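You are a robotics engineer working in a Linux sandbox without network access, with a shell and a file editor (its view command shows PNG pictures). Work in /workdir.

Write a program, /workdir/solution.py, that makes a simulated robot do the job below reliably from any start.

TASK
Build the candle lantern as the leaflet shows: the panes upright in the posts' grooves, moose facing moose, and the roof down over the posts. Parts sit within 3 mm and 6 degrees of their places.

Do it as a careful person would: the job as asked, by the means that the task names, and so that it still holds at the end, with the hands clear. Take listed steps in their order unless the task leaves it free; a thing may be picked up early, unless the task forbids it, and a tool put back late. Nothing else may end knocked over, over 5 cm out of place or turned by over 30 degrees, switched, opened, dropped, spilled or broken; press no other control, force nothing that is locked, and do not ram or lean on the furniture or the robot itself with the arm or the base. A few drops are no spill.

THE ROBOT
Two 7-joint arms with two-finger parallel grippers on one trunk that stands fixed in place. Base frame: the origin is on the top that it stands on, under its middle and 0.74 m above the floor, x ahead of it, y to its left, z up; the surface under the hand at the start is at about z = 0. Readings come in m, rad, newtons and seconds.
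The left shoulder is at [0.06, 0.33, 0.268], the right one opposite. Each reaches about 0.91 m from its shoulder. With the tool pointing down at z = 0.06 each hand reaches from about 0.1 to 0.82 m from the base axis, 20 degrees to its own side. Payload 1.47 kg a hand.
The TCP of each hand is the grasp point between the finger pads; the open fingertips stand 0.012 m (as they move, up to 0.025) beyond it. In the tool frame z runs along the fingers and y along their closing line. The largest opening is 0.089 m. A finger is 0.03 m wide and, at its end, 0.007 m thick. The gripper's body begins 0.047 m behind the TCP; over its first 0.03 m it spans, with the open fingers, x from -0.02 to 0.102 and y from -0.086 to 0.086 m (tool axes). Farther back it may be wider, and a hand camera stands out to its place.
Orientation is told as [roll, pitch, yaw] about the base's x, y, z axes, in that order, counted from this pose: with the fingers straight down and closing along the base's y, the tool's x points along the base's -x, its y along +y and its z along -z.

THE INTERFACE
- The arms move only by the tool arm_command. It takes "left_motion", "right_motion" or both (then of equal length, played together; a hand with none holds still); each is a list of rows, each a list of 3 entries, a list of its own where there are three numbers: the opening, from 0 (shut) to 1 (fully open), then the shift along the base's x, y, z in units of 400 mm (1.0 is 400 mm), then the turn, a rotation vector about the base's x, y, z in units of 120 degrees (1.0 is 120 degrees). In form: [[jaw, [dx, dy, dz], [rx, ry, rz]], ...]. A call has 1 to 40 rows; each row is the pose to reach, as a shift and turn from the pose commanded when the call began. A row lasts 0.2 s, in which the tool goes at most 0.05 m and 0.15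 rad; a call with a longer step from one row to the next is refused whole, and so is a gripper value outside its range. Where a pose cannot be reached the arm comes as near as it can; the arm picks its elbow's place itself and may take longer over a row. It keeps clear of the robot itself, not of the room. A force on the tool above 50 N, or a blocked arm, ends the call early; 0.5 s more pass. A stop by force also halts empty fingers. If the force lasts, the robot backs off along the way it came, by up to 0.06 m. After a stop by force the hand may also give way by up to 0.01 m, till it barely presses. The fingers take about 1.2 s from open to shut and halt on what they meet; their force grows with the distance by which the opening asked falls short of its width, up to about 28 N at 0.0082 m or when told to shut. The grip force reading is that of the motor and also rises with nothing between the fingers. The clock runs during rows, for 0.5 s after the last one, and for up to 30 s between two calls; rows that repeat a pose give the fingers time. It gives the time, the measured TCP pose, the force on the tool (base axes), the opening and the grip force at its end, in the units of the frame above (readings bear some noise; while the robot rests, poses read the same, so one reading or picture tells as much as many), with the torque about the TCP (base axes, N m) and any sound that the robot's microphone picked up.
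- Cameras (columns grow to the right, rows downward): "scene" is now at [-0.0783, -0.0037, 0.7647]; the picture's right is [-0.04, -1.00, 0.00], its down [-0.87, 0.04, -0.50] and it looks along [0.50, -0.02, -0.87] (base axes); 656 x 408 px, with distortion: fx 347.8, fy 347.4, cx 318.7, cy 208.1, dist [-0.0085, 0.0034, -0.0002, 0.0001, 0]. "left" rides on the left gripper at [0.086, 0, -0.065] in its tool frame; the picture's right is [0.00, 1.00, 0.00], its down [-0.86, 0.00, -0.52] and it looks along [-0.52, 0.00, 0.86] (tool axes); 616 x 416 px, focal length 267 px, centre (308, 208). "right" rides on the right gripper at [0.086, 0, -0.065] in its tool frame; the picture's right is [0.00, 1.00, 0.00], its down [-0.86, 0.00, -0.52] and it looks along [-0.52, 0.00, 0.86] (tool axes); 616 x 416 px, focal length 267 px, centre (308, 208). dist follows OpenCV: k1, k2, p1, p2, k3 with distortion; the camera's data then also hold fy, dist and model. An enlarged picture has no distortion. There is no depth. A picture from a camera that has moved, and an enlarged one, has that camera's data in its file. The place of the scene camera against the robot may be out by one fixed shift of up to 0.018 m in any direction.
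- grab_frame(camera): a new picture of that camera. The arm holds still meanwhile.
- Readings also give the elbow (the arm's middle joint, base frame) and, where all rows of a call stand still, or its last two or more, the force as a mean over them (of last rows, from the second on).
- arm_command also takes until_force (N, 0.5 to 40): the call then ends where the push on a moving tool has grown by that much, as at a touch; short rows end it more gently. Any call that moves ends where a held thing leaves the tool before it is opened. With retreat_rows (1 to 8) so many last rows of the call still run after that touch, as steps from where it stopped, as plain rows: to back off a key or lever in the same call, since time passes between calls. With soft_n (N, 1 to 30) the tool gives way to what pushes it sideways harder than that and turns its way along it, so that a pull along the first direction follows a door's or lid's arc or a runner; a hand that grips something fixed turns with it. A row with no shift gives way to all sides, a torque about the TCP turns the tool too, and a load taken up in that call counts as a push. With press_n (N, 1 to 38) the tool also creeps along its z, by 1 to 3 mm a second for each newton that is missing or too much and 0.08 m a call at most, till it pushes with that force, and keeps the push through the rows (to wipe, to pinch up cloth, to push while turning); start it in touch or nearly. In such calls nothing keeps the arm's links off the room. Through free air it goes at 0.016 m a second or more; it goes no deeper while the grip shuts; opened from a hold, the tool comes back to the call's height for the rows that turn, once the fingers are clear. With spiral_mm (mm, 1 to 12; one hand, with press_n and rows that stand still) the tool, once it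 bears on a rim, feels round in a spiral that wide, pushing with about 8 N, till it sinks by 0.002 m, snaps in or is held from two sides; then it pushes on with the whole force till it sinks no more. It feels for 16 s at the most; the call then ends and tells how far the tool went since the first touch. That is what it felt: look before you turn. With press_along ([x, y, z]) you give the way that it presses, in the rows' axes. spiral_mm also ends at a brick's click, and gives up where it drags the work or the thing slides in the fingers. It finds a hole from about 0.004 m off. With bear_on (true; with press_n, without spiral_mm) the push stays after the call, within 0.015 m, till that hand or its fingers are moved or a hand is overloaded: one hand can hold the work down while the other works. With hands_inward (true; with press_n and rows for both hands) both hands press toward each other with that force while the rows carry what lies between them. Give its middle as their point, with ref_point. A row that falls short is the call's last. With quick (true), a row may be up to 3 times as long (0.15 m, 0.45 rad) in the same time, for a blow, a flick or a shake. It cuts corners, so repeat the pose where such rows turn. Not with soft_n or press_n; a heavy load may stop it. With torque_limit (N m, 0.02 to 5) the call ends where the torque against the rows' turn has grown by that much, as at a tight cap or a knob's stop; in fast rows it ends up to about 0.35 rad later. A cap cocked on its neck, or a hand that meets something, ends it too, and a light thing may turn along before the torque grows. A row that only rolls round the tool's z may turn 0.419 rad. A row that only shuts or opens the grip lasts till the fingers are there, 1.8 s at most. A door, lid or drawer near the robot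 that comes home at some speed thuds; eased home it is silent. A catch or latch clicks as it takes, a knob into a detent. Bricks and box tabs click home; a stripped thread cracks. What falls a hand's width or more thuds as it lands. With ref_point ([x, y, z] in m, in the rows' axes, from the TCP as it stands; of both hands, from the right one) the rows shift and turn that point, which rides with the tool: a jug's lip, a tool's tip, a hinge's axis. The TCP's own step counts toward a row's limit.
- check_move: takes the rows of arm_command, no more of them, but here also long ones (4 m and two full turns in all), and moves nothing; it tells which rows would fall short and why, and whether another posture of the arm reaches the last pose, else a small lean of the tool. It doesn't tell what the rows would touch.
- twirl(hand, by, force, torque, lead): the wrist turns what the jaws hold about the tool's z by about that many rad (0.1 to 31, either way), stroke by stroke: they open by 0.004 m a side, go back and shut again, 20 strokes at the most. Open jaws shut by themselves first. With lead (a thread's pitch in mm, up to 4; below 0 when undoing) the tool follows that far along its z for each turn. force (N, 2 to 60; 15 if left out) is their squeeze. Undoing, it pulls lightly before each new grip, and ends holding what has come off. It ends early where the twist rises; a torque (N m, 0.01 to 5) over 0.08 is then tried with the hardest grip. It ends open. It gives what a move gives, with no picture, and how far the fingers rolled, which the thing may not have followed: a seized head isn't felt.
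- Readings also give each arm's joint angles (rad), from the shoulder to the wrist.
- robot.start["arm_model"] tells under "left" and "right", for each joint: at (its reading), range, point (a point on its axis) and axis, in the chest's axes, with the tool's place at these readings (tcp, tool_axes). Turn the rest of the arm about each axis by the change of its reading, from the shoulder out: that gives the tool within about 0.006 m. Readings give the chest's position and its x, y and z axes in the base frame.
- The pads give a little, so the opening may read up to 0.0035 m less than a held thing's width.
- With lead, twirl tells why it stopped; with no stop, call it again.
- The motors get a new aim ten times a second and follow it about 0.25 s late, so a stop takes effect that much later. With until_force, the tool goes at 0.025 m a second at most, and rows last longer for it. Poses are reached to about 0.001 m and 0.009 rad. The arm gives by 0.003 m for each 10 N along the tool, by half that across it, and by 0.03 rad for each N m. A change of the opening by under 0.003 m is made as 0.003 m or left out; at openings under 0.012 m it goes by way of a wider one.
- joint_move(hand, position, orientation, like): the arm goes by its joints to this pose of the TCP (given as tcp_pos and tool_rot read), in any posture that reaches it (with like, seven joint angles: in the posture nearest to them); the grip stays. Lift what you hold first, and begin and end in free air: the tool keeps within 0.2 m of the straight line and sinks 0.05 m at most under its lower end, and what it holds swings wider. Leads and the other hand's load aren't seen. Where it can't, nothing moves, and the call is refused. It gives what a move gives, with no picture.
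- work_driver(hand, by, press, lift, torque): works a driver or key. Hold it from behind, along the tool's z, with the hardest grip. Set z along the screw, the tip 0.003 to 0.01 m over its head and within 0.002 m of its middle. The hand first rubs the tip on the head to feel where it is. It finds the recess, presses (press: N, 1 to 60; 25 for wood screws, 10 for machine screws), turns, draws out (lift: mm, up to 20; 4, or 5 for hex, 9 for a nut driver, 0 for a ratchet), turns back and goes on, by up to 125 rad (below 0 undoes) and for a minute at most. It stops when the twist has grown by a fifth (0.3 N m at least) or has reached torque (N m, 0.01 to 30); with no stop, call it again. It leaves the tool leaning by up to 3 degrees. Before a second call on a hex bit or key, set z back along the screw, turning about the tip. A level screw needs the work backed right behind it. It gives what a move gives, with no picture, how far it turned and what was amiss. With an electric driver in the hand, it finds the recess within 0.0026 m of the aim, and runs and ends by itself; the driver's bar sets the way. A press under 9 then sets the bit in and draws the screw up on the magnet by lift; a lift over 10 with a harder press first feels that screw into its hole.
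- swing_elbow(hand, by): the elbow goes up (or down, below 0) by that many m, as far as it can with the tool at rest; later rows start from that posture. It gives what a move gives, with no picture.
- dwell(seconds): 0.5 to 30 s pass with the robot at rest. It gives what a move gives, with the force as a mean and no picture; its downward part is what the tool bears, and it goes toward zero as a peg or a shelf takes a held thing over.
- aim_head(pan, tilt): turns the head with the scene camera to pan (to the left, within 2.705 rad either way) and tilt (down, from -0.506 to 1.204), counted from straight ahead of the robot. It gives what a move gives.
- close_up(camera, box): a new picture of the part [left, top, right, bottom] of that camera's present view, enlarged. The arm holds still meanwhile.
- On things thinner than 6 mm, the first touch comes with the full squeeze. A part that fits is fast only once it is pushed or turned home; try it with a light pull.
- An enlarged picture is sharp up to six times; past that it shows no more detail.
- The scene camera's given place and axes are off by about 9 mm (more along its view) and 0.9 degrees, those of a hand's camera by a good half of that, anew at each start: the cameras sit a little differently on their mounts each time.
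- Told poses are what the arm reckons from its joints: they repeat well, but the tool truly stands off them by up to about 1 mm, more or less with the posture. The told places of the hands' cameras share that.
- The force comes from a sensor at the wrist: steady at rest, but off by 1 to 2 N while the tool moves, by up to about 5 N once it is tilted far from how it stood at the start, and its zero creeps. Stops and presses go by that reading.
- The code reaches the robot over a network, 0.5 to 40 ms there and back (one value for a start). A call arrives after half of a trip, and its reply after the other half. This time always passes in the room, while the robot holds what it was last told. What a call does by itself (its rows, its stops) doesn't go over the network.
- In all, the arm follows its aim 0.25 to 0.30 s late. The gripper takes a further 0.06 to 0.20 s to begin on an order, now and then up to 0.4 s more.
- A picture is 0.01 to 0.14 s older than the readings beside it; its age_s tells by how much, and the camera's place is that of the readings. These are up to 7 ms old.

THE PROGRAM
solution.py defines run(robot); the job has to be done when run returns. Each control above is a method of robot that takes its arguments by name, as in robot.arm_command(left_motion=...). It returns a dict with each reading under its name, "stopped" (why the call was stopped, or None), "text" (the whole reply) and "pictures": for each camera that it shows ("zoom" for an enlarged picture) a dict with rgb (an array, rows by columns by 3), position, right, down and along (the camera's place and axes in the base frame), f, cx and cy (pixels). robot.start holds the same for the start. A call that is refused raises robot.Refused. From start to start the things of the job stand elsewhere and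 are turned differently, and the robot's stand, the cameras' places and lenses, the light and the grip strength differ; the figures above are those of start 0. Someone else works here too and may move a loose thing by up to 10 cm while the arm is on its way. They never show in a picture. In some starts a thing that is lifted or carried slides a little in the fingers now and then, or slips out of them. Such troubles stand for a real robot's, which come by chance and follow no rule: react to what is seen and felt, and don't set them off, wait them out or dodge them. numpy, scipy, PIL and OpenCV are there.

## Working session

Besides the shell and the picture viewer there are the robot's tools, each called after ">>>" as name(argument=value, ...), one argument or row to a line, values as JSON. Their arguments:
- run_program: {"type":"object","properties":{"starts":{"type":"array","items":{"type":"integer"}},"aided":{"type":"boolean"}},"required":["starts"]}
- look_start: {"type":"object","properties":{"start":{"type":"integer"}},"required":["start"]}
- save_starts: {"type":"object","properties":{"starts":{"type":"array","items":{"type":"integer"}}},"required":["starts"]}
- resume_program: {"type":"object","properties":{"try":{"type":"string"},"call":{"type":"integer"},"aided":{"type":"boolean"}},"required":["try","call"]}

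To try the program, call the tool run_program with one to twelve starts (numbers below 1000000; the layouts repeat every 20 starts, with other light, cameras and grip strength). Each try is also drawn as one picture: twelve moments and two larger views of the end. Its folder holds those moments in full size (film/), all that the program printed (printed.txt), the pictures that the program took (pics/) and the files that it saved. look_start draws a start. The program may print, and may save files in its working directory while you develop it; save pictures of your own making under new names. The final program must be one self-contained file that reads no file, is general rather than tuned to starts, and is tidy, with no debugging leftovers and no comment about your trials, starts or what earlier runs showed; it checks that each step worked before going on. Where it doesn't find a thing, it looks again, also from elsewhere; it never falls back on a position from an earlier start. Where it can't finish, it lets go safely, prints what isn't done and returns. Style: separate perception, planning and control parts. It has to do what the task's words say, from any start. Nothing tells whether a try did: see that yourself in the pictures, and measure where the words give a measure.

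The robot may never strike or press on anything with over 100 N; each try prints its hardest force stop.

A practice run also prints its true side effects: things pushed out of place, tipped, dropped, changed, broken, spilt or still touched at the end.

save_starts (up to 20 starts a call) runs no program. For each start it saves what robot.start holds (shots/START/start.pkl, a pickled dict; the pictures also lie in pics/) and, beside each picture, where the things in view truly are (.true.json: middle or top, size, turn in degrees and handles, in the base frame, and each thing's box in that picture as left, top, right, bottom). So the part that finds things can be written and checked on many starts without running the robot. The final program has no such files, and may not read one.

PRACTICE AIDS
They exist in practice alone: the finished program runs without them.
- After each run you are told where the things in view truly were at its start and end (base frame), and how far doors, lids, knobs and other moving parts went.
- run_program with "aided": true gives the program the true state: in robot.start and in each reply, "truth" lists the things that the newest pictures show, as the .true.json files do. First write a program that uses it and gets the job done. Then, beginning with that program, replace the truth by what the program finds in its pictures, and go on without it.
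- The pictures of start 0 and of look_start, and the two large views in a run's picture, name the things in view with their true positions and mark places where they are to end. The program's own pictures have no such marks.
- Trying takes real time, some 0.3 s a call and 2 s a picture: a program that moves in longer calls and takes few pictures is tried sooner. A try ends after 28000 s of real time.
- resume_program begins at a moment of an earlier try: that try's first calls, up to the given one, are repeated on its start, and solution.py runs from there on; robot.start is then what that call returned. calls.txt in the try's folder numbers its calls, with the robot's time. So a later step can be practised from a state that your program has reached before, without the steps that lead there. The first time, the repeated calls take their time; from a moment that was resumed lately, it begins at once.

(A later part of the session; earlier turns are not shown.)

```bash
cd /workdir; cat dev/p1_geom.py dev/p2_shapes.py
```

```text
"""Builds the candle lantern: candle, four posts, two moose panes, two pine panes, roof.

The file has five parts: geometry, the shapes of the parts, perception, planning, control, and
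last the job itself.  Lengths are in metres, angles in radians, poses are 4 x 4 matrices.
"""
import itertools
from dataclasses import dataclass, field
from functools import cached_property, lru_cache

import cv2
import numpy as np
from scipy import ndimage
from scipy.optimize import least_squares
from scipy.spatial import ConvexHull
from scipy.spatial.transform import Rotation

# ======================================================================================
# Geometry
# ======================================================================================

MM = 0.001
QUARTER = np.pi / 2
UP = np.array([0.0, 0.0, 1.0])


def pose(position=(0, 0, 0), turn=(0, 0, 0)):
    """The pose with this position and this rotation vector."""
    T = np.eye(4)
    T[:3, :3] = Rotation.from_rotvec(turn).as_matrix()
    T[:3, 3] = position
    return T


def upright(x, y, z=0.0, yaw=0.0):
    return pose((x, y, z), (0, 0, yaw))


def inverse(T):
    out = np.eye(4)
    out[:3, :3] = T[:3, :3].T
    out[:3, 3] = -T[:3, :3].T @ T[:3, 3]
    return out


def apply(T, points):
    return np.asarray(points, float) @ T[:3, :3].T + T[:3, 3]


def shifted(T, shift):
    """The pose moved along the base's axes."""
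    return pose(shift) @ T


def yaw_of(T):
    return np.arctan2(T[1, 0], T[0, 0])


def lean_of(T):
    return np.arccos(np.clip(T[2, 2], -1, 1))


def turn_between(A, B):
    """The rotation vector, in the base's axes, that takes A's axes to B's."""
    return Rotation.from_matrix(B[:3, :3] @ A[:3, :3].T).as_rotvec()


def distance(A, B):
    return np.linalg.norm(A[:3, 3] - B[:3, 3])


def blend(A, B, share):
    """The pose this share of the way from A to B."""
    T = pose(turn=share * turn_between(A, B)) @ A
    T[:3, 3] = A[:3, 3] + share * (B[:3, 3] - A[:3, 3])
    return T


def at_height(T, z):
    return shifted(T, (0, 0, z - T[2, 3]))


def straightened(T):
    """The pose of a part that leans in its block, once it is set upright there."""
    return upright(*apply(T, (0, 0, 0.009))[:2], T[2, 3], yaw_of(T))


def wrap(angle, period=2 * np.pi):
    return (angle + period / 2) % period - period / 2


def unit(v):
    v = np.asarray(v, float)
    return v / np.maximum(np.linalg.norm(v, axis=-1, keepdims=True), 1e-12)


def quarter_turns():
    return [upright(0, 0, 0, k * QUARTER) for k in range(4)]


class Solid:
    """A convex body: the points p with normals @ p <= offsets."""

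    def __init__(self, normals, offsets):
        self.normals, self.offsets = np.asarray(normals, float), np.asarray(offsets, float)

    @classmethod
    def box(cls, low, high):
        return cls(np.vstack([np.eye(3), -np.eye(3)]), np.r_[high, -np.asarray(low)])

    @classmethod
    def hull(cls, points):
        planes = np.unique(np.round(ConvexHull(points).equations, 7), axis=0)
        return cls(planes[:, :3], -planes[:, 3])

    def at(self, T):
        normals = self.normals @ T[:3, :3].T
        return Solid(normals, self.offsets + normals @ T[:3, 3])

    def gap(self, points):
        """A lower bound of each point's distance from the body; below 0 inside."""
        return (points @ self.normals.T - self.offsets).max(axis=-1)

    def hides(self, eye, points, grown):
        """Which of the points lie behind the body, seen from the eye."""
        start = self.normals @ eye - self.offsets - grown
        rate = (points - eye) @ self.normals.T
        rate = np.where(np.abs(rate) < 1e-12, 1e-12, rate)
        crossing = -start / rate
        enter = np.where(rate < 0, crossing, 0).max(axis=1)
        leave = np.where(rate > 0, crossing, 1).min(axis=1)
        return enter < leave


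# ======================================================================================
# The shapes of the parts.  Each has its origin in the middle of its foot, with z up.
# ======================================================================================

BASE_HALF, BASE_TOP = 0.064, 0.022
POST_SPACING = 0.046
POST_HALF, POST_LENGTH, TENON = 0.010, 0.129, 0.014
POST_TOP = BASE_TOP - TENON + POST_LENGTH
GROOVE_FLOOR = 0.005
PANE_HALF, PANE_THICKNESS, PANE_HEIGHT = 0.0405, 0.003, 0.112
CANDLE_RADIUS, CANDLE_HEIGHT = 0.018, 0.060
CUP_TOP = 0.034
ROOF_HALF, ROOF_SKIRT, ROOF_RECESS = 0.0614, 0.0145, 0.012
RACK_TOP = 0.024


def square(half, z, depth=None, centre=(0, 0)):
    depth = half if depth is None else depth
    corners = [(half, depth), (-half, depth), (-half, -depth), (half, -depth)]
    return np.array([(centre[0] + x, centre[1] + y, z) for x, y in corners])


def circle(radius, z, count=24):
    angles = np.arange(count) * 2 * np.pi / count
    return np.stack([radius * np.cos(angles), radius * np.sin(angles), np.full(count, z)], axis=1)


def patch(half, z, depth=None, count=5):
    """Points spread over a level rectangle."""
    steps = np.linspace(-1, 1, count)
    return np.array([(half * i, (depth or half) * j, z) for i in steps for j in steps])


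def fence(half, z, depth=None):
    """Points round a level rectangle."""
    corners = square(half, z, depth)
    return np.vstack([corners + s * (np.roll(corners, 1, 0) - corners) for s in (0, .25, .5, .75)])


def between(starts, ends):
    return np.stack([starts, ends], axis=1).astype(float)


def path(points):
    return between(points[:-1], points[1:])


def loop(points):
    return between(points, np.roll(points, -1, axis=0))


@dataclass(eq=False)
class Shape:
    """What a thing looks like and what room it takes."""
    name: str
    edges: np.ndarray                             # straight edges: (count, 2 ends, 3)
    solids: list
    columns: list = field(default_factory=list)   # rounded shafts: (ring at the foot, height of the top)
    colours: list = field(default_factory=list)   # (colour, weight, points that show it)
    period: float = 2 * np.pi                     # the turn about z after which it looks the same

    def outline(self, eye):
        """The edges, with the two sides of each shaft as seen from the eye."""
        lines = [self.edges]
        for ring, top in self.columns:
            rays = (ring - eye) @ (1, 1j, 0)
            angles = np.angle(rays / rays.mean())
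            sides = ring[[angles.argmin(), angles.argmax()]]
            lines.append(between(sides, sides * (1, 1, 0) + top * UP))
        return np.concatenate(lines)

    @cached_property
    def skeleton(self):
        """Points along all the edges."""
        spacing = 0.008
        lines = np.concatenate([self.outline(eye) for eye in square(1.0, 0)[:2]])
        runs = [np.linspace(a, b, int(np.linalg.norm(b - a) / spacing) + 2) for a, b in lines]
        points = np.vstack(runs)
        return points[np.unique(np.round(points / spacing * 2), axis=0, return_index=True)[1]]

    @cached_property
    def radius(self):
        return np.linalg.norm(self.edges, axis=-1).max()


def joined(name, members, period=2 * np.pi):
    """One shape made of several upright ones, each with its pose."""
    return Shape(name,
                 np.concatenate([apply(T, shape.edges) for shape, T in members]),
                 [solid.at(T) for shape, T in members for solid in shape.solids],
                 columns=[(apply(T, ring), top + T[2, 3]) for shape, T in members for ring, top in shape.columns],
                 colours=[(colour, weight, apply(T, points)) for shape, T in members
                          for colour, weight, points in shape.colours],
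                 period=period)


def slab(half, depth, top, chamfer=0.0014):
    """The edges and the body of a board with a chamfered top."""
    face = square(half - chamfer, top, depth - chamfer)
    rim, foot = square(half, top - chamfer, depth), square(half, 0, depth)
    return [loop(face), loop(rim), between(rim, foot)], Solid.hull(np.vstack([face, rim, foot]))


def base_shape():
    edges, board = slab(BASE_HALF, BASE_HALF, BASE_TOP)
    sockets = square(POST_SPACING, BASE_TOP)
    edges += [loop(square(0.0062, BASE_TOP, centre=socket)) for socket in sockets]
    edges += [loop(circle(0.0222, CUP_TOP)), loop(circle(0.0222, BASE_TOP))]
    cup = Solid.hull(np.vstack([circle(0.0222, CUP_TOP), circle(0.0222, 0.01)]))
    colours = [("pale", 1.0, np.vstack([fence(0.057, BASE_TOP), fence(0.032, BASE_TOP)])),
               ("pale", -0.8, fence(0.083, BASE_TOP / 2)),
               ("dark", 0.5, sockets), ("orange", 0.4, circle(0.021, CUP_TOP, 8))]
    return Shape("base", np.concatenate(edges), [board, cup], colours=colours, period=QUARTER)


def candle_shape():
    face, rim = circle(0.016, CANDLE_HEIGHT), circle(CANDLE_RADIUS, CANDLE_HEIGHT - 0.002)
    foot = circle(CANDLE_RADIUS, 0.002)
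    colours = [("yellow", 1.0, patch(0.009, CANDLE_HEIGHT, count=3)),
               ("yellow", 0.4, patch(0.006, CANDLE_HEIGHT / 2, count=3)),
               ("yellow", -0.8, circle(0.045, CANDLE_HEIGHT / 2, 12))]
    return Shape("candle", np.concatenate([loop(face), loop(rim), loop(foot)]),
                 [Solid.hull(np.vstack([face, rim, foot]))],
                 columns=[(circle(CANDLE_RADIUS, 0.002, 90), CANDLE_HEIGHT - 0.002)], colours=colours, period=0)


def groove_edges():
    """The edges of a groove in a post's +x face: its flared mouth and its two long rims."""
    mouth = [(0.009, 0.0035), (GROOVE_FLOOR, 0.0035), (GROOVE_FLOOR, -0.0035), (0.009, -0.0035)]
    rims = [[(POST_HALF, y, POST_LENGTH - 0.005), (POST_HALF, y, TENON + 0.002)]
            for y in (0.0021, -0.0021)]
    return np.concatenate([path(np.array([(x, y, POST_LENGTH) for x, y in mouth])), rims])


def post_shape(grooved):
    """A post with its grooves in the +x and +y faces, or one whose grooves are not yet known."""
    def ring(z):
        return np.vstack([apply(T, [(POST_HALF, -0.009, z), (POST_HALF, 0.009, z)])
                          for T in quarter_turns()])

    top, rim, shoulder = square(0.009, POST_LENGTH), ring(POST_LENGTH - MM), ring(TENON)
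    neck, waist, tip = square(0.0059, TENON), square(0.0059, 0.003), square(0.0035, 0)
    edges = [between(neck, waist), loop(waist), loop(tip)]
    for k, T in enumerate(quarter_turns()):
        has_groove = grooved and k < 2
        gap = 0.0035 if has_groove else 0
        for x, z, inner in ((0.009, POST_LENGTH, gap), (POST_HALF, POST_LENGTH - MM, gap), (POST_HALF, TENON, 0.006)):
            edges.append(apply(T, [[(x, sign * inner, z), (x, sign * 0.009, z)] for sign in (1, -1)]))
        if has_groove:
            edges.append(apply(T, groove_edges()))
    solids = [Solid.hull(np.vstack([top, rim, shoulder])), Solid.hull(np.vstack([neck, waist, tip]))]
    spine = np.array([(0, 0, z) for z in (0.035, 0.06, 0.09, 0.12)])
    return Shape("post", np.concatenate(edges), solids, [(shoulder, POST_LENGTH - MM)],
                 [("brown", 0.35, spine)], period=2 * np.pi if grooved else QUARTER)


def pane_shape(name, colour, sunk=0.0):
    """A pane with its width along x, or what shows of one that is sunk into a slot."""
    top, foot = (square(PANE_HALF, z, PANE_THICKNESS / 2) for z in (PANE_HEIGHT, sunk))
    sky = np.array([(x, 0, z) for x in (-0.034, -0.017, 0.017, 0.034) for z in (0.084, 0.104)])
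    return Shape(name, np.concatenate([loop(top), loop(foot), between(top, foot)]),
                 [Solid.hull(np.vstack([top, foot]))], colours=[(colour, 0.35, sky)], period=np.pi)


def pane_end_shape():
    """The long edges of a pane's -x end, which faces the camera when the pane is in the fingers."""
    sides = [[(-PANE_HALF, y, 0.012), (-PANE_HALF, y, PANE_HEIGHT - 0.012)] for y in (-0.0015, 0.0015)]
    return Shape("pane end", np.array(sides), [])


def roof_shape():
    foot, eaves, ridge = square(ROOF_HALF, 0), square(ROOF_HALF, ROOF_SKIRT), square(0.020, 0.0386)
    cap = circle(0.0187, 0.064)
    edges = [loop(foot), loop(eaves), between(foot, eaves), between(eaves, ridge), loop(cap)]
    chimney = np.vstack([circle(0.016, 0.03), cap, [(0, 0, 0.070)]])
    colours = [("copper", 1.0, np.vstack([fence(0.052, 0.02), fence(0.03, 0.033)])),
               ("copper", -0.8, fence(0.080, 0.01))]
    return Shape("roof", np.concatenate(edges),
                 [Solid.hull(np.vstack([foot, eaves, ridge])), Solid.hull(chimney)],
                 colours=colours, period=QUARTER)


def rack_shape(name, half, depth, around, period):
    edges, board = slab(half, depth, RACK_TOP)
    colours = [("pale", 0.5, fence(half - 0.007, RACK_TOP, depth - 0.007)),
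               ("pale", -0.4, fence(half + 0.018, RACK_TOP / 2, depth + 0.018))] + around
    return Shape(name, np.concatenate(edges), [board], colours=colours, period=period)


def block_shape(name, low, high):
    corners = np.array(list(itertools.product(*zip(low, high))))
    sides = [between(corners[::2], corners[1::2]), loop(corners[[1, 3, 7, 5]])]
    return Shape(name, np.concatenate(sides), [Solid.box(low, high)])


def leaflet_shape():
    """The leaflet on its stand, with its origin in the middle of its front foot, facing -x."""
    face = np.array([(0, 0.21, 0), (0, -0.21, 0), (0.132, -0.21, 0.265), (0.132, 0.21, 0.265)])
    back = np.array([(0.2, 0.21, 0), (0.2, -0.21, 0)])
    across = np.linspace(-0.2, 0.2, 11)
    paper = [(0.004, y, 0.008) for y in across]
    paper += [(z / 2, y, z) for z in (0.03, 0.06) for y in (-0.203, 0.203)]
    beside = [(-0.010, y, 0) for y in across]
    beside += [(z / 2, y, z) for z in (0.008, 0.03, 0.06) for y in (-0.222, 0.222)]
    return Shape("leaflet", loop(face), [Solid.hull(np.vstack([face, back]))],
                 colours=[("white", 1.0, np.array(paper)), ("white", -1.0, np.array(beside))])


BASE, CANDLE, ROOF, LEAFLET = base_shape(), candle_shape(), roof_shape(), leaflet_shape()
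POST, PLAIN_POST = post_shape(grooved=True), post_shape(grooved=False)
MOOSE, PINE = pane_shape("moose pane", "orange"), pane_shape("pine pane", "green")
PANES = (MOOSE, PINE)
SLOTTED_PANE, PANE_END = pane_shape("pane", "print", sunk=0.0187), pane_end_shape()
POST_RACK = rack_shape("post block", 0.052, 0.052, [("brown", -0.8, fence(0.085, 0.06))], QUARTER)
PANE_RACK = rack_shape("pane block", 0.100, 0.046, [("print", -0.8, fence(0.115, 0.09, 0.09))], np.pi)
MAST = block_shape("mast", (-0.06, -0.03, 0), (0.03, 0.03, 0.7))
NEIGHBOUR = block_shape("next bench place", (0.1, 0.46, 0), (0.7, 0.8, 0.15))

# Where the parts stand in their blocks at first.
POST_HOLES = [upright(x, y, RACK_TOP - TENON) for x, y, _ in square(0.030, 0)]
PANE_SLOTS = [upright(x, y, 0.006) for x, y, _ in square(0.050, 0, 0.028)]

# Where they are to end, on the base.  Each post turns its grooves toward its two neighbours.
CANDLE_SEAT = upright(0, 0, BASE_TOP)
POST_SEATS = [T @ upright(-POST_SPACING, -POST_SPACING, BASE_TOP - TENON) for T in quarter_turns()]
PANE_SEATS = [T @ upright(0, -POST_SPACING, BASE_TOP) for T in quarter_turns()]
ROOF_SEAT = upright(0, 0, POST_TOP - ROOF_RECESS)

# The hand's frame has its origin at the TCP.  With the fingers pointing down, its z is up, its y
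# is their closing line, and the camera sits on the -x side.
FULL_OPENING = 0.0888
FINGER_REACH = 0.025
CAMERA_MOUNT = pose((-0.0864, 0, 0.065), (0, -np.radians(31.13), 0)) @ pose(turn=unit((1, 1, 0)) * np.pi)


def hand_bodies(opening):
    """The corners of the two fingers, the palm and the wrist."""
    bodies = []
    for side in (1, -1):
        tip = square(0.011, -FINGER_REACH, 0.004, (0, side * (opening / 2 + 0.004)))
        pad = square(0.016, 0.0, 0.007, (0, side * (opening / 2 + 0.007)))
        root = square(0.020, 0.047, 0.016, (0, side * (opening / 2 + 0.016)))
        bodies.append(np.vstack([tip, pad, root]))
    bodies.append(np.vstack([square(0.061, z, 0.086, (-0.041, 0)) for z in (0.047, 0.077)]))
    bodies.append(np.vstack([square(0.085, z, 0.086, (-0.035, 0)) for z in (0.077, 0.25)]))
    return bodies


HAND = Shape("hand", np.zeros((0, 2, 3)), [])


@lru_cache(maxsize=None)
def hand_solids(opening):
    return [Solid.hull(body) for body in hand_bodies(opening)]


@dataclass(eq=False)
class Thing:
    """A thing on the bench.  Its place counts from what it stands in, or else from the robot."""
    shape: Shape
    place: np.ndarray
    holder: "Thing" = None

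    @property
    def pose(self):
        return self.place if self.holder is None else self.holder.pose @ self.place

    @property
    def held(self):
        return self.holder is not None and self.holder.shape is HAND

    def put(self, T, holder=None):
        self.place, self.holder = T if holder is None else inverse(holder.pose) @ T, holder

    def solids(self):
        return [solid.at(self.pose) for solid in self.shape.solids]

    def points(self):
        return apply(self.pose, self.shape.skeleton)
```

```bash
cd /workdir; cat dev/p3_percept.py
```

```text
# ======================================================================================
# Perception: things are spotted by their colours, then measured by their edges
# ======================================================================================

BENCH_LOW, BENCH_HIGH = np.array([0.0, -0.46]), np.array([0.64, 0.46])
DIRECTIONS = 8


@dataclass
class Camera:
    """A pinhole camera.  The axes of its pose are the picture's right, down and along."""
    pose: np.ndarray
    f: float
    centre: np.ndarray
    size: np.ndarray

    @classmethod
    def of_picture(cls, picture):
        axes = np.array([picture["right"], picture["down"], picture["along"]]).T
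        T = pose(picture["position"], Rotation.from_matrix(axes).as_rotvec())
        return cls(T, picture["f"], np.array([picture["cx"], picture["cy"]]) - 0.5,
                   np.array(picture["rgb"].shape[1::-1]))

    def at(self, T):
        return Camera(T, self.f, self.centre, self.size)

    @property
    def eye(self):
        return self.pose[:3, 3]

    def pixels(self, points):
        return self.flatten(apply(inverse(self.pose), points))

    def flatten(self, local):
        return self.centre + self.f * local[..., :2] / np.maximum(local[..., 2:], 0.005)

    def shows(self, pixels, border=0):
        return ((pixels >= border) & (pixels <= self.size - 1 - border)).all(axis=-1)

    def box_round(self, points):
        """The box, of the picture's proportions, that holds these points."""
        pixels = np.clip(self.pixels(points) + 0.5, 0, self.size)
        low, high = pixels.min(axis=0), pixels.max(axis=0)
        half = self.size / 2 * np.clip(((high - low) / self.size).max(), 1 / 6, 1)
        middle = np.clip((low + high) / 2, half, self.size - half)
        return np.r_[np.maximum(middle - half, 0), np.minimum(middle + half, self.size)].tolist()


def ramp(values, zero, one):
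    return np.clip((values - zero) / (one - zero), 0, 1)


def read_at(image, pixels):
    """The image's values at these pixels (rows, columns, 2); 0 outside."""
    pixels = np.clip(pixels, -9, 9999).astype(np.float32)
    return cv2.remap(image, pixels[..., 0], pixels[..., 1], cv2.INTER_LINEAR)


class View:
    """A picture with its camera, and the pose of the hand that carried the camera."""

    def __init__(self, rgb, camera, hand=None, opening=0.0):
        self.rgb, self.camera, self.hand = rgb.astype(np.float32), camera, hand
        self.opening = opening
        self.fingers = [] if hand is None else [solid.at(hand) for solid in hand_solids(opening)[:2]]
        self.widened = {}

    @cached_property
    def colours(self):
        """How much each pixel has of each colour, with the bench top as the white balance."""
        logs = np.log(cv2.GaussianBlur(self.rgb, (0, 0), 0.8) + 4)
        red, warm = logs[..., 0] - logs[..., 1], logs[..., 1] - logs[..., 2]
        light = logs[..., :2].mean(axis=-1)
        bench = self.camera.pixels(patch(0.24, 0, 0.4, count=80) + (0.28, 0, 0))
        bench = bench[self.camera.shows(bench)].astype(int)
        at = (bench[:, 1], bench[:, 0]) if len(bench) > 50 else ...
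        red, warm = red - np.median(red[at]) + 0.30, warm - np.median(warm[at]) + 0.27
        light = light - np.median(light[at])
        maps = {
            "yellow": ramp(warm, 0.6, 0.85) * ramp(red, 0.33, 0.25) * ramp(red, 0.0, 0.07),
            "orange": ramp(warm, 0.62, 0.8) * ramp(red, 0.27, 0.35) * ramp(red - warm, -0.15, -0.3),
            "green": ramp(red, 0.14, 0.04) * ramp(warm, 0.2, 0.32),
            "copper": (ramp(red, 0.39, 0.48) * ramp(red - warm, -0.4, -0.25)
                       * ramp(light, -0.75, -0.5)),
            "dark": ramp(light, -0.25, -0.6),
            "brown": ramp(light, -0.15, -0.45) * ramp(red, 0.32, 0.42),
            "pale": (ramp(warm, 0.33, 0.43) * ramp(warm, 0.85, 0.7) * ramp(red, 0.45, 0.38)
                     * ramp(red, 0.15, 0.22) * ramp(light, -0.35, -0.1)),
            "white": ramp(np.abs(red) + np.abs(warm), 0.32, 0.2) * ramp(light, -0.1, 0.1),
        }
        maps["print"] = np.maximum(maps["orange"], maps["green"])
        maps["redness"] = red
        return {name: values.astype(np.float32) for name, values in maps.items()}

    def colour_at(self, name, points):
        return read_at(self.colours[name], self.camera.pixels(points)[None]).mean()

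    @cached_property
    def edge_maps(self):
        """For each direction, how surely an edge that faces that way runs through each pixel."""
        logs = cv2.GaussianBlur(np.log(self.rgb + 12), (0, 0), 1.0)
        across, down = (cv2.Sobel(logs, -1, *order) / 8 for order in ((1, 0), (0, 1)))
        xx, yy, xy = ((a * b).sum(axis=-1) for a, b in ((across,) * 2, (down,) * 2, (across, down)))
        faint = max(0.015, 3 * np.sqrt(np.median(xx + yy)))
        maps = []
        for twice in np.arange(DIRECTIONS) * 2 * np.pi / DIRECTIONS:
            strength = np.sqrt(np.maximum((xx - yy) * np.cos(twice) + 2 * xy * np.sin(twice), 0))
            maps.append((strength / (strength + faint)).astype(np.float32))
        return maps

    def edges_within(self, reach):
        """The edge maps, with each edge spread this many pixels to its sides."""
        reach = int(round(reach))
        if reach not in self.widened:
            disc = cv2.getStructuringElement(cv2.MORPH_ELLIPSE, (2 * reach + 1,) * 2)
            self.widened[reach] = np.array([cv2.GaussianBlur(cv2.dilate(m, disc), (0, 0), 0.5 + reach / 2)
                                            for m in self.edge_maps])
        return self.widened[reach]

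    def nearest_edges(self, pixels, normals, reach):
        """How far along its normal each pixel is from an edge, and whether there is one."""
        steps = np.arange(-reach - 3, reach + 3.01, 0.5)
        tangents = normals[:, ::-1] * (1, -1)
        line = pixels[:, None] + steps[:, None] * normals[:, None]
        profile = np.mean([read_at(self.rgb, line + k * tangents[:, None]) for k in range(-3, 4)], axis=0)
        profile /= profile.mean(axis=1, keepdims=True) + 12
        slope = 2 * np.linalg.norm(ndimage.gaussian_filter1d(profile, 1.6, axis=1, order=1), axis=2)
        before, here, after = slope[:, :-2], slope[:, 1:-1], slope[:, 2:]
        steps = steps[1:-1]
        faint = max(0.012, 2.5 * np.percentile(slope, 25))
        peaks = (here > before) & (here >= after) & (here > faint) & (np.abs(steps) <= reach)
        best = np.argmax(peaks * here * np.exp(-(steps / reach) ** 2), axis=1)
        before, here, after, found = (a[np.arange(len(best)), best] for a in (before, here, after, peaks))
        fraction = 0.5 * (before - after) / np.minimum(before - 2 * here + after, -1e-9)
        return steps[best] + 0.5 * np.clip(fraction, -0.5, 0.5), found


def spot(view, shape, low, high, yaws=None, count=4):
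    """The likeliest places of an upright shape within a part of the bench, by colour."""
    cell = 0.003
    if yaws is None:
        yaws = np.arange(0, shape.period, 0.08) if shape.period else [0.0]
    rim = int(max(np.hypot(*points[:, :2].T).max() for _, _, points in shape.colours) / cell) + 2
    nx, ny = ((np.asarray(high) - low) / cell).astype(int) + 1
    xs, ys = np.meshgrid(low[0] + cell * np.arange(-rim, nx + rim),
                         low[1] + cell * np.arange(-rim, ny + rim), indexing="ij")
    layers = {}
    scores = np.zeros((len(yaws), nx, ny), np.float32)
    for colour, weight, points in shape.colours:
        for point in points:
            key = colour, round(point[2], 3)
            if key not in layers:
                plane = np.stack([xs, ys, np.full_like(xs, point[2])], axis=-1)
                layers[key] = read_at(view.colours[colour], view.camera.pixels(plane))
            turned = complex(*point[:2]) * np.exp(1j * np.asarray(yaws)) / cell
            for score, i, j in zip(scores, rim + np.rint(turned.real).astype(int),
                                   rim + np.rint(turned.imag).astype(int)):
                score += weight / len(points) * layers[key][i:i + nx, j:j + ny]
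    best = scores.max(axis=0) / sum(weight for _, weight, _ in shape.colours if weight > 0)
    places = []
    for _ in range(count):
        i, j = np.unravel_index(best.argmax(), best.shape)
        yaw = yaws[scores[:, i, j].argmax()]
        places.append((float(best[i, j]), upright(low[0] + cell * i, low[1] + cell * j, 0, yaw)))
        best[max(0, i - 8):i + 9, max(0, j - 8):j + 9] = -9
    return places


def visible_edges(camera, shape, T, blockers, most=320):
    """Points on the shape's edges that the camera sees, in its own frame, with their normals in
    the picture."""
    eye = apply(inverse(T), camera.eye)
    lines = shape.outline(eye)
    ends = camera.pixels(apply(T, lines))
    lengths = np.minimum(np.linalg.norm(ends[:, 1] - ends[:, 0], axis=1), 900)
    counts = np.where(lengths > 2.5, np.ceil(lengths / 7), 0).astype(int)
    which = np.repeat(np.arange(len(lines)), counts)
    share = (np.arange(len(which)) - np.repeat(np.cumsum(counts) - counts, counts) + 0.5) / counts[which]
    points = lines[which, 0] + share[:, None] * (lines[which, 1] - lines[which, 0])
    normals = unit(ends[which, 1] - ends[which, 0])[:, ::-1] * (1, -1)
    seen = camera.shows(camera.pixels(apply(T, points)), border=7)
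    for solid in shape.solids:
        seen[seen] = ~solid.hides(eye, points[seen], -0.00005)
    for solid in blockers:
        seen[seen] = ~solid.hides(camera.eye, apply(T, points[seen]), 0.0005)
    kept = np.flatnonzero(seen)
    if len(kept) > most:
        kept = kept[np.linspace(0, len(kept) - 1, most).astype(int)]
    return points[kept], normals[kept]


@dataclass
class Fit:
    pose: np.ndarray
    support: float   # the share of the visible edges that were found where the pose puts them


class EdgeFit:
    """Lays a shape's edges on those of a picture.

    The pose may differ from the guess by `spread`: three shifts and three turns in the axes of
    `frame`, which is the guess itself unless given.
    """

    def __init__(self, view, shape, guess, spread, blockers=(), frame=None):
        self.view, self.shape, self.blockers = view, shape, blockers
        self.spread = np.asarray(spread, float)
        self.free = np.flatnonzero(self.spread)
        self.frame = guess if frame is None else frame
        self.inner = inverse(self.frame) @ guess

    def pose_at(self, x):
        return self.frame @ pose(x[:3], x[3:]) @ self.inner

    def edges_at(self, x, most=320):
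        return visible_edges(self.view.camera, self.shape, self.pose_at(x), self.blockers, most)

    @cached_property
    def expected(self):
        """How many edge points are in sight at the guess."""
        return len(self.edges_at(np.zeros(6))[0])

    def pixels_at(self, trials, points):
        """The points' pixels under each of many trial poses."""
        to_camera = inverse(self.view.camera.pose) @ self.frame
        turns = to_camera[:3, :3] @ Rotation.from_rotvec(trials[:, 3:]).as_matrix()
        local = apply(self.inner, points) @ turns.transpose(0, 2, 1)
        return self.view.camera.flatten(local + apply(to_camera, trials[:, :3])[:, None])

    def slopes_at(self, x, points, normals):
        """The points' pixels, and how fast each free number moves them along their normals."""
        pixels = self.pixels_at(x + np.vstack([np.zeros(6), 1e-5 * np.eye(6)[self.free]]), points)
        return pixels[0], ((pixels[1:] - pixels[0]) * normals).sum(axis=-1).T / 1e-5

    def shares(self, slopes):
        """Each point's say in the fit.  A few short edges may be all that fix the pose one way."""
        moves = slopes * self.spread[self.free]
        leverage = (moves @ np.linalg.inv(moves.T @ moves + len(moves) * np.eye(len(self.free))) * moves).sum(axis=1)
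        return 0.4 / len(moves) + 0.6 * leverage / leverage.sum()

    def scores(self, trials, points, normals, reach, shares=None):
        maps = self.view.edges_within(reach)
        facing = np.rint(np.arctan2(normals[:, 1], normals[:, 0]) / np.pi * DIRECTIONS).astype(int)
        out = []
        for batch in np.array_split(trials, len(trials) // 2000 + 1):
            pixels = np.rint(self.pixels_at(batch, points)).astype(int)
            inside = np.clip(pixels, 0, self.view.camera.size - 1)
            strength = maps[facing % DIRECTIONS, inside[..., 1], inside[..., 0]]
            out.append(np.average(np.where((inside == pixels).all(axis=-1), strength, 0.3), 1, shares))
        return np.concatenate(out)

    def search(self):
        """The few best poses of a grid over the spread, followed into ever finer grids."""
        points, normals = self.edges_at(np.zeros(6), most=150)
        if len(points) < 8:
            return []
        per_pixel = np.zeros(6)
        slopes = self.slopes_at(np.zeros(6), points, normals)[1]
        per_pixel[self.free] = 1 / np.maximum(np.percentile(np.abs(slopes), 97, axis=0), 1e-6)
        extent = self.spread / np.maximum(per_pixel, 1e-12)
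        pitch = 3.0
        while np.prod(2 * np.floor(extent / pitch + 0.5) + 1) > 16000:
            pitch *= 1.15
        axes = [np.arange(-n, n + 1) for n in np.floor(extent / pitch + 0.5)]
        trials = np.array(list(itertools.product(*axes))) * pitch * per_pixel
        while True:
            order = np.argsort(-self.scores(trials, points, normals, pitch / 2, self.shares(slopes)))
            leaders = trials[order[:1]]
            for trial in trials[order[1:400]]:
                apart = np.abs(leaders - trial)[:, self.free] / per_pixel[self.free]
                if len(leaders) < 10 and apart.max(axis=1).min() > 1.2 * max(pitch, 3):
                    leaders = np.vstack([leaders, trial])
            if pitch < 2:
                return leaders[:4]
            pitch /= 2
            around = np.array(list(itertools.product(*[(-1, 0, 1) if e > pitch else (0,) for e in extent])))
            trials = (leaders[:, None] + around * pitch * per_pixel).reshape(-1, 6)

    def refine(self, x):
        """Least squares on the distances to the nearest edges, held loosely to the guess."""
        x, prior = x.copy(), 2 / self.spread[self.free]
        for reach in (3.0, 2.0, 1.5):
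            points, normals = self.edges_at(x)
            if len(points) < 8:
                return Fit(self.pose_at(x), 0.0)
            pixels, slopes = self.slopes_at(x, points, normals)
            offsets, found = self.view.nearest_edges(pixels, normals, reach)
            step = np.zeros(len(self.free))
            for _ in range(5):
                weights = found / (1 + ((offsets - slopes @ step) / (0.35 * reach)) ** 2) / 2
                step = np.linalg.solve(slopes.T @ (weights[:, None] * slopes) + np.diag(prior ** 2),
                                       slopes.T @ (weights * offsets) - prior ** 2 * x[self.free])
            x[self.free] += step
        agreeing = self.shares(slopes) @ (found & (np.abs(offsets - slopes @ step) < 1.2))
        return Fit(self.pose_at(x), agreeing * min(1.0, len(points) / (0.9 * self.expected)))

    def best(self):
        fits = [self.refine(x) for x in self.search()] or [Fit(self.pose_at(np.zeros(6)), 0.0)]
        return max(fits, key=lambda fit: fit.support)


def on_bench(shift, turn):
    """The spread of a thing that stands upright at a known height."""
    return shift, shift, 0, 0, 0, turn


def line_of_sight(camera, point):
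    """A frame at the point whose z points at the camera and whose x points right in the picture."""
    z = unit(camera.eye - point)
    x = unit(np.cross(z, np.cross(camera.pose[:3, 0], z)))
    T = pose(point)
    T[:3, :3] = np.array([x, np.cross(z, x), z]).T
    return T


def base_in_camera(view, guess, shift, depth, blockers):
    """The base's pose in the camera's frame, fitted without trust in the camera's place."""
    frame = line_of_sight(view.camera, apply(guess, (0, 0, BASE_TOP)))
    fit = EdgeFit(view, BASE, guess, (shift, shift, depth, 0.03, 0.03, 0.06), blockers, frame).best()
    return Fit(inverse(view.camera.pose) @ fit.pose, fit.support)


def groove_turn(view, T, blockers):
    """The pose of a post turned so that its grooves face +x and +y, and how clear that is."""
    groove = Shape("groove", groove_edges()[:3], PLAIN_POST.solids)
    strengths = []
    for turn in quarter_turns():
        fit = EdgeFit(view, groove, T @ turn, np.zeros(6), blockers)
        points, normals = fit.edges_at(np.zeros(6))
        strengths.append(fit.scores(np.zeros((1, 6)), points, normals, 1)[0] if len(points) else np.nan)
    pairs = np.array(strengths) + np.roll(strengths, -1)
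    if np.isnan(pairs).any():
        return T, 0.0
    order = np.argsort(-pairs)
    return T @ quarter_turns()[order[0]], float(pairs[order[0]] - pairs[order[1]])


def felt_pane(guess, touches):
    """The pose of a pane whose foot touched at these two points, all in the hand's frame, and
    whether it was level."""
    first, second = apply(inverse(guess), touches)
    swing = np.arctan((first[2] - second[2]) / (second[0] - first[0]))
    level = abs(swing) < 0.025
    pinch = pose(apply(inverse(guess), (0, 0, -0.015)))
    swung = guess if level else guess @ pinch @ pose(turn=(0, swing, 0)) @ inverse(pinch)
    return swung @ pose((0, 0, apply(inverse(swung), touches)[:, 2].mean())), level


def held_pane(view, guess):
    """The pose of a pane in the fingers, whose foot has been felt.  The camera sees only its end, a
    plain strip.  The strip's sides tell the pane's plane, its lower corner the pane's place in it."""
    fit = EdgeFit(view, PANE_END, guess, (0, 0.0015, 0, 0.012, 0, 0.02), view.fingers, view.hand).best()
    heights = np.arange(0.55 * PANE_HEIGHT, -0.05, -0.0001)
    lines = apply(fit.pose, [[(-PANE_HALF, y, z) for z in heights] for y in (-0.0007, 0, 0.0007)])
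    pixels = view.camera.pixels(lines)
    run = np.cumsum(np.r_[0, np.linalg.norm(np.diff(pixels[1], axis=0), axis=1)])
    even = np.searchsorted(run, np.arange(0, run[-1], 0.5))
    even = even[view.camera.shows(pixels[1, even], border=1)]
    profile = np.log(read_at(cv2.GaussianBlur(view.rgb, (0, 0), 0.7), pixels[:, even]).mean(axis=0) + 12)
    change = 2 * np.linalg.norm(ndimage.gaussian_filter1d(profile, 2.5, axis=0, order=1), axis=1)
    before = np.maximum.accumulate(np.r_[[0.006] * 12, change[:-12]])
    end = heights[even[np.argmax(np.minimum(change, 0.1) + 0.01 * change - 2 * before)]]
    eye = apply(inverse(fit.pose), view.camera.eye)
    shift = end * (eye[0] + PANE_HALF) / (end - eye[2])
    return Fit(fit.pose @ pose((shift, 0, 0)), fit.support if abs(shift) < 0.008 else 0.0)


def held_part(view, shape, guess):
    """The pose of a part in the fingers, where it may have slid."""
    if shape in PANES:
        return held_pane(view, guess)
    frame = upright(*view.hand[:3, 3], yaw_of(view.hand))
    as_gripped = EdgeFit(view, shape, guess, (0.002, 0.0015, 0.002, 0.012, 0.012, 0.02), view.fingers, frame).best()
    slid = EdgeFit(view, shape, shifted(guess, (0, 0, -0.013)), (0.006, 0.0015, 0.022, 0.012, 0.1, 0.02),
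                   view.fingers, frame).best()
    return slid if slid.support > as_gripped.support + 0.06 else as_gripped


def mooseness(view, T):
    """Above 0 where the pane's sky is the moose pane's orange, below 0 where it is green."""
    sky = view.camera.pixels(apply(T, SLOTTED_PANE.colours[0][2]))
    return float(np.median(read_at(view.colours["redness"], sky[None]))) - 0.28


def calibrate_mount(sightings, mount):
    """The camera's pose on the hand that best explains the base as seen from several hand poses.

    Each sighting is the hand's pose and the base's pose in the camera's frame.  Returns the mount,
    the base's pose, and how far each sighting disagrees.
    """
    marks = np.vstack([square(POST_SPACING, BASE_TOP), square(BASE_HALF, BASE_TOP)])
    first = sightings[0][0] @ mount @ sightings[0][1]

    def unpack(x):
        return mount @ pose(x[:3], x[3:6]), upright(*(first[:2, 3] + x[6:8]), 0, yaw_of(first) + x[8])

    def errors(x):
        camera, base = unpack(x)
        out = []
        for hand, seen in sightings:
            expected, measured = apply(inverse(hand @ camera) @ base, marks), apply(seen, marks)
            out.append((unit(expected) - unit(measured)) * np.linalg.norm(measured, axis=1, keepdims=True))
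        return np.array(out)

    def residuals(x):
        return np.r_[errors(x).ravel() / (0.5 * MM), x[:3] / (6 * MM), x[3:6] / 0.012]

    x = least_squares(residuals, np.zeros(9), x_scale=0.001, loss="soft_l1").x
    return *unpack(x), np.linalg.norm(errors(x), axis=2).mean(axis=1)
```

```bash
cd /workdir; cat dev/p3b_bench.py dev/p4_plan.py
```

```text
GOOD_FIT = 0.55


class Bench:
    """What is known of the things on the bench, and how pictures renew it."""

    def __init__(self):
        self.fixtures = [Thing(MAST, np.eye(4)), Thing(NEIGHBOUR, np.eye(4))]
        self.base = self.leaflet = None
        self.racks, self.parts, self.lost, self.prints = [], [], [], {}

    def things(self, but=()):
        known = self.fixtures + [self.base, self.leaflet] + self.racks + self.parts
        return [thing for thing in known if thing is not None and thing not in [*but, *self.lost]]

    def lose(self, part):
        """Notes that a part is no longer where it was."""
        part.put(part.pose)
        self.lost.append(part)

    def standing_in(self, holder):
        return [part for part in self.parts if part.holder is holder and part not in self.lost]

    def blockers(self, view, thing, but=()):
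        """The bodies that may hide parts of the thing."""
        near = [other for other in self.things(but=[thing, *but, *self.fixtures])
                if distance(other.pose, thing.pose) < 0.35]
        return view.fingers + [solid for other in near for solid in other.solids()]

    def whole(self, thing):
        """The shape of a thing with all that stands in it."""
        members = [(part.shape, part.place) for part in self.standing_in(thing)]
        if not members:
            return thing.shape
        return joined(thing.shape.name, [(thing.shape, np.eye(4))] + members, thing.shape.period)

    def pick_out(self, view, shape, low, high, yaws=None):
        """The best place of the shape that is on the bench, not in the leaflet's pictures."""
        fits = []
        for score, place in spot(view, shape, low, high, yaws):
            printed = self.leaflet and self.leaflet.solids()[0].gap(place[:3, 3] + 0.01 * UP) < 0
            if score > 0.4 and not printed:
                fit = EdgeFit(view, shape, place, on_bench(0.008, 0.12 if shape.period else 0),
                              view.fingers).best()
                fits.append((score + fit.support / 2, fit))
        return max(fits, key=lambda pair: pair[0])[1] if fits else None

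    def discover(self, view):
        """Finds everything in a picture of the whole bench.  Returns the names of what it lacks."""
        post_rack, pane_rack = Thing(POST_RACK, np.eye(4)), Thing(PANE_RACK, np.eye(4))
        candle, roof = Thing(CANDLE, np.eye(4)), Thing(ROOF, np.eye(4))
        panes = [Thing(SLOTTED_PANE, slot, pane_rack) for slot in PANE_SLOTS]
        self.base, self.leaflet, self.racks = Thing(BASE, np.eye(4)), None, [post_rack, pane_rack]
        self.parts = [candle, roof] + [Thing(PLAIN_POST, hole, post_rack) for hole in POST_HOLES] + panes
        fit = self.pick_out(view, LEAFLET, (0.35, -0.3), (0.7, 0.3), np.arange(-0.5, 0.51, 0.025))
        self.leaflet = Thing(LEAFLET, fit.pose) if fit else None
        lacking = []
        for thing in (self.base, post_rack, pane_rack, candle, roof):
            fit = self.pick_out(view, self.whole(thing), BENCH_LOW, BENCH_HIGH)
            if fit is None or fit.support < 0.45:
                lacking.append(thing.shape.name)
            else:
                thing.place = fit.pose
        self.prints = {pane: mooseness(view, pane.pose) for pane in panes}
        self.name_panes()
        return lacking

    def name_panes(self):
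        """The two reddest panes are the moose."""
        for pane, shape in zip(sorted(self.prints, key=self.prints.get), (PINE, PINE, MOOSE, MOOSE)):
            pane.shape = shape

    def follow(self, view, thing, reach=0.13, least=GOOD_FIT):
        """Finds an upright thing again that may have been moved.  Returns whether it did."""
        middle = thing.pose[:2, 3]
        yaws = yaw_of(thing.pose) + np.arange(-0.8, 0.81, 0.08) if thing.shape.period else None
        fit = self.pick_out(view, self.whole(thing), middle - reach, middle + reach, yaws)
        if fit is None or fit.support < least:
            return False
        thing.place = fit.pose
        return True

    @staticmethod
    def shift_of(thing, before):
        """How far the thing's farthest point is from where it was."""
        return np.linalg.norm(thing.points() - apply(before, thing.shape.skeleton), axis=1).max()

    def measure(self, view, thing, spread, frame=None, least=GOOD_FIT):
        """Renews the thing's pose from a close view.  Returns whether the thing was there."""
        fit = EdgeFit(view, thing.shape, thing.pose, spread, self.blockers(view, thing), frame).best()
        if fit.support < least:
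            return False
        thing.put(fit.pose, thing.holder)
        return True

    def measure_lantern(self, view, slack):
        """Renews the base's pose from the edges of the base and of the posts in it."""
        posts = [part for part in self.standing_in(self.base) if part.shape is POST]
        shape = joined("lantern", [(BASE, np.eye(4))] + [(POST, post.place) for post in posts])
        blockers = self.blockers(view, self.base, but=posts)
        fit = EdgeFit(view, shape, self.base.pose, on_bench(slack, 0.05), blockers).best()
        if fit.support >= GOOD_FIT:
            self.base.place = fit.pose
        return fit.support >= GOOD_FIT

    def measure_standing(self, view, thing):
        """Measures a part that stands on the bench or in its block.  Returns whether it was there."""
        if thing.holder is None:
            return self.measure(view, thing, on_bench(0.012, 0.08 if thing.shape.period else 0))
        blockers = self.blockers(view, thing)
        if thing.shape in PANES:
            guess = straightened(thing.pose)
            fit = EdgeFit(view, SLOTTED_PANE, guess, (0.006, 0.006, 0, 0.045, 0, 0.02), blockers,
                          guess @ pose((0, 0, 0.009))).best()
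            if fit.support < GOOD_FIT:
                return False
            thing.put(fit.pose, thing.holder)
            self.prints[thing] += 4 * mooseness(view, thing.pose)
            self.name_panes()
            return True
        fit = EdgeFit(view, PLAIN_POST, thing.pose, on_bench(0.007, 0.05), blockers).best()
        turned, clearness = groove_turn(view, fit.pose, blockers)
        if fit.support < GOOD_FIT or clearness < 0.2:
            return False
        thing.shape = POST
        thing.put(turned, thing.holder)
        return True


# ======================================================================================
# Planning: which hand takes which part how, and which way it goes
# ======================================================================================

SHOULDERS = {"left": np.array([0.06, 0.33]), "right": np.array([0.06, -0.33])}
PARKED = {"left": upright(0.24, 0.54, 0.40, 2.2), "right": upright(0.24, -0.54, 0.40, -2.2)}
HOVER = 0.195      # with the TCP this high, the fingers pass over everything that stands
SLIDE_ROOM = 0.04  # a part can slide this far down in the fingers before it falls
LEANS = (0.0, 0.35, -0.35)    # of the hand about its closing line, for places close to a shoulder


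@dataclass
class Handling:
    """How a kind of part is taken."""
    height: float      # of the TCP above the part's foot
    width: float       # between the pads
    opening: float     # on the way down and after letting go
    turns: tuple       # the yaws that the hand may have against the part


ROUND = tuple(np.arange(24) * np.pi / 12)
SQUARE = tuple(np.arange(4) * QUARTER)
HANDLING = {
    CANDLE: Handling(0.052, 0.036, 0.058, ROUND),
    POST: Handling(0.112, 0.020, 0.040, SQUARE),
    MOOSE: Handling(0.100, 0.003, 0.024, SQUARE[::2]),
    ROOF: Handling(0.066, 0.037, 0.060, SQUARE),
}
HANDLING[PLAIN_POST], HANDLING[PINE] = HANDLING[POST], HANDLING[MOOSE]


def bearing(side, point):
    dx, dy = point[:2] - SHOULDERS[side]
    return np.arctan2(dy, dx)


def wrist_angle(side, hand):
    """The wrist's roll for a hand that points down; its stops are at 0 and at a full turn."""
    return (yaw_of(hand) - bearing(side, hand[:3, 3])) % (2 * np.pi)


def strain(side, hand):
    """How awkward a pose is for an arm: below 1 it is easy, at infinity out of reach."""
    tcp_wrist_camera = apply(hand, [(0, 0, 0), (0, 0, 0.2), (-0.09, 0, 0.07)])[:, :2]
    own = (np.linalg.norm(tcp_wrist_camera[:2] - SHOULDERS[side], axis=1) + (0.06, 0)).min()
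    other = (np.linalg.norm(tcp_wrist_camera - SHOULDERS[side] * (1, -1), axis=1) + (0.06, 0, -0.04)).min()
    roll = abs(wrist_angle(side, hand) - np.pi)
    if not 0.125 < own < 0.78 or other < 0.125 or roll > np.pi - 0.3:
        return np.inf
    return (0.05 * roll + 2 * ramp(roll, np.pi - 0.8, np.pi - 0.3) + 4 * ramp(own, 0.23, 0.14)
            + 2 * ramp(own, 0.5, 0.78) + 5 * ramp(other, 0.24, 0.13) + 4 * lean_of(hand))


def clearance(hand, opening, things, load=()):
    """The least room between the things and the hand with the points of its load."""
    corners = apply(hand, np.vstack(hand_bodies(opening) + list(load)))
    room = 0.1
    for thing in things:
        if distance(hand, thing.pose) > thing.shape.radius + 0.3:
            continue
        points = apply(inverse(hand) @ thing.pose, thing.shape.skeleton)
        room = min([room] + [solid.gap(points).min() for solid in hand_solids(opening)]
                   + [solid.gap(corners).min() for solid in thing.solids()])
    return room


def cost_of(side, hand, opening, things):
    cost = strain(side, hand)
    if np.isfinite(cost):
        room = clearance(hand, opening, things)
        cost += np.inf if room < 0.003 else 6 * ramp(room, 0.025, 0.003) ** 2
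    return cost


def straight(start, goal, step, turn_step=0.12):
    """Poses at even steps along the straight way, without the start."""
    turn = np.linalg.norm(turn_between(start, goal))
    count = max(1, int(np.ceil(distance(start, goal) / step)), int(np.ceil(turn / turn_step)))
    return [blend(start, goal, (k + 1) / count) for k in range(count)]


def crossing(side, start, roll, goal, step=0.035, turn_step=0.125):
    """Poses on the way to the goal that go round the shoulders and the mast, and roll the wrist
    from its present angle within its range."""
    leans = [upright(0, 0, 0, -yaw_of(T)) @ T for T in (start, goal)]
    fine = []
    for share in np.linspace(0, 1, 61):
        point = start[:3, 3] + share * (goal[:3, 3] - start[:3, 3])
        for centre, keep in ((SHOULDERS["left"], 0.24), (SHOULDERS["right"], 0.24), (np.zeros(2), 0.22)):
            ends = [min(keep, np.linalg.norm(T[:2, 3] - centre)) for T in (start, goal)]
            keep = np.interp(share, (0, 0.3, 0.7, 1), (ends[0], keep, keep, ends[1]))
            keep = min(keep, max(ends) + distance(start, goal) / 4)
            away = point[:2] - centre
            point[:2] = centre + unit(away) * max(keep, np.linalg.norm(away))
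        yaw = bearing(side, point) + roll + share * (wrist_angle(side, goal) - roll)
        T = upright(0, 0, 0, yaw) @ blend(*leans, share)
        T[:3, 3] = point
        fine.append(T)
    lengths = np.cumsum([0] + [max(distance(a, b) / step, np.linalg.norm(turn_between(a, b)) / turn_step, 1e-9)
                               for a, b in zip(fine, fine[1:])])
    marks = np.interp(np.linspace(0, lengths[-1], int(lengths[-1]) + 2)[1:], lengths, np.arange(61))
    return [blend(fine[min(int(m), 59)], fine[min(int(m), 59) + 1], m - min(int(m), 59)) for m in marks]


def safe_height(way, least, opening, things, load):
    """The lowest height at which the hand and its load clear the things all along the way."""
    height = least
    for hand in way[::2] + way[-1:]:
        while height < 0.42 and clearance(at_height(hand, height), opening, things, load) < 0.022:
            height += 0.01
    return height


def hand_on(shape, turn, lean):
    """The hand's pose on a part, in the part's frame."""
    return upright(0, 0, HANDLING[shape].height, turn) @ pose(turn=(0, lean, 0))


def in_fingers(shape, T):
    """The pose, in the hand's frame, that a part at T takes as the pads square it up."""
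    across = T[1, :3] * (1, 1, 0)
    if shape not in (CANDLE, ROOF):
        across *= np.abs(across) == np.abs(across).max()
    T = pose(turn=np.cross(T[:3, :3] @ unit(across), (0, 1, 0))) @ T
    T = shifted(T, (0, -T[1, 3], 0))
    return max(like_poses(shape, T), key=lambda like: like[0, 0]) if shape in PANES else T


def like_poses(shape, T):
    """The poses in which the shape is the same as in this one."""
    turns = np.arange(0, 2 * np.pi - 1e-6, shape.period) if shape.period else ROUND
    return [T @ upright(0, 0, 0, turn) for turn in turns]


@dataclass
class Plan:
    cost: float
    side: str
    part: Thing
    pick: np.ndarray     # the hand's pose when it takes the part
    seat: np.ndarray     # the part's final pose on the base
    put: np.ndarray      # the hand's pose when it lets go

    def repeats(self, side, hand):
        return side == self.side and any(distance(hand, T) < 0.015 and np.linalg.norm(turn_between(hand, T)) < 0.3
                                         for T in (self.pick, self.put))


def puts_for(bench, side, part, hold, seats, costs):
    """Yields the cost, the part's pose on the base and the hand's pose for each way into these seats.
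    `hold` is the hand's pose on the part; `costs` keeps the costs that are known already."""
    for seat in seats:
        for like in like_poses(part.shape, seat):
            put = bench.base.pose @ like @ hold
            key = tuple(put.round(2).flat)
            if key not in costs:
                costs[key] = cost_of(side, put, HANDLING[part.shape].opening, bench.things(but=[part]))
            yield costs[key], like, put


def plans_for(bench, parts, seats, sides):
    """The ways to bring one of these parts to one of these seats, the easiest first."""
    plans = []
    for side, part in itertools.product(sides, parts):
        handling, costs = HANDLING[part.shape], {}
        holds = [hand_on(part.shape, turn, lean) for turn in handling.turns for lean in LEANS]
        for hold in [inverse(part.place)] if part.held else holds:
            pick = (part.pose if part.held else straightened(part.pose)) @ hold
            first = 0 if part.held else cost_of(side, pick, handling.opening, bench.things(but=[part]))
            if np.isfinite(first):
                for second, seat, put in puts_for(bench, side, part, hold, seats, costs):
                    roll = abs(wrist_angle(side, pick) - wrist_angle(side, put))
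                    cost = first + second + 0.05 * roll + 0.5 * sides.index(side)
                    plans.append(Plan(cost, side, part, pick, seat, put))
    return sorted((plan for plan in plans if np.isfinite(plan.cost)), key=lambda plan: plan.cost)


def free_spots(bench, part, near):
    """Places on the bench with room all round, the nearest first."""
    taken = np.vstack([thing.points() for thing in bench.things(but=[part])])[:, :2]
    spots = np.array(list(itertools.product(np.arange(0.14, 0.52, 0.02), np.arange(-0.38, 0.39, 0.02))))
    room = np.linalg.norm(spots[:, None] - taken, axis=2).min(axis=1)
    costs = np.linalg.norm(spots - near[:2], axis=1) + 10 * np.maximum(0.14 - room, 0)
    return [spots[k] for k in np.argsort(costs) if room[k] > 0.095]


def easiest(side, choices):
    """The hand poses of these (extra cost, pose) pairs that seem in reach, the easiest first."""
    costs = [extra + strain(side, hand) + 5 * ramp(np.linalg.norm(apply(hand, (-0.04, 0, 0))[:2]), 0.22, 0.12)
             for extra, hand in choices]
    return [choices[k][1] for k in np.argsort(costs) if np.isfinite(costs[k])]


def vantages(side, thing, yaw):
    """Hand poses from which to measure a thing, the handiest first.  A pane is seen from outside."""
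    lowest = max(HOVER, thing.points()[:, 2].max() + 0.06)
    choices = []
    for turn, back, up in itertools.product(np.arange(-6, 6) * np.pi / 6, (0.03, 0.08), (0, 0.06)):
        hand = upright(*thing.pose[:2, 3], lowest + up, yaw + turn) @ pose((-back, 0, 0))
        extra = 0.4 * abs(turn) + 2 * back + up
        if thing.shape in PANES and thing.holder:
            outward = thing.pose[:3, 1] * np.sign(thing.pose[:3, 1] @ (thing.pose - thing.holder.pose)[:3, 3])
            hand = shifted(hand, 0.06 * outward * (1, 1, 0))
            aside = (hand @ CAMERA_MOUNT - thing.pose)[:3, 3] @ outward
            extra += 1.5 * ramp(aside, 0.11, 0.04) + 9 * (abs(aside) < 0.04)
        choices.append((extra, hand))
    return easiest(side, choices)


def calibration_poses(side, base):
    """For each of five stances round the base, near and far and off the middle, some hand poses."""
    stances = ((0.36, 0.03, 0.08), (HOVER, 0.0, -0.06), (0.36, 0.03, -0.08), (HOVER, 0.0, 0.06), (HOVER, 0.02, 0))
    for roll, (height, back, aside) in zip(np.linspace(1.0, 2 * np.pi - 1.0, 5), stances):
        choices = []
        for turn, more, flip in itertools.product(np.arange(-3, 4) * 0.25, (0, 0.04, -0.04), (1, 0, -1)):
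            hand = upright(*base[:2, 3], height, bearing(side, base[:3, 3]) + roll + turn)
            choices.append((abs(turn) + 8 * abs(more) + 0.3 * (1 - flip),
                            hand @ pose((-back - more, flip * aside, 0))))
        yield easiest(side, choices)


def pane_entry(mouth):
    """The poses that lead a pane into two grooves, one corner first.

    The grooves are barely wider apart than the pane, but a post gives way a little at its top.  So
    the tilted pane's low corner enters with room to spare, leans on its groove, and thereby makes
    room for the other one.  `mouth` is the pane's pose with its foot level with the posts' tops.
    """
    def tilted(inset, height, tilt):
        corner = pose((inset + GROOVE_FLOOR - POST_SPACING, 0, height), (0, -tilt, 0))
        return mouth @ corner @ pose((PANE_HALF, 0, 0))

    return [tilted(0.003, 0.003, 0.11), tilted(0.003, -0.005, 0.11), tilted(-0.0006, -0.005, 0.11),
            tilted(-0.0010, -0.005, 0.0), tilted(0.0005, -0.012, 0.0)]
```

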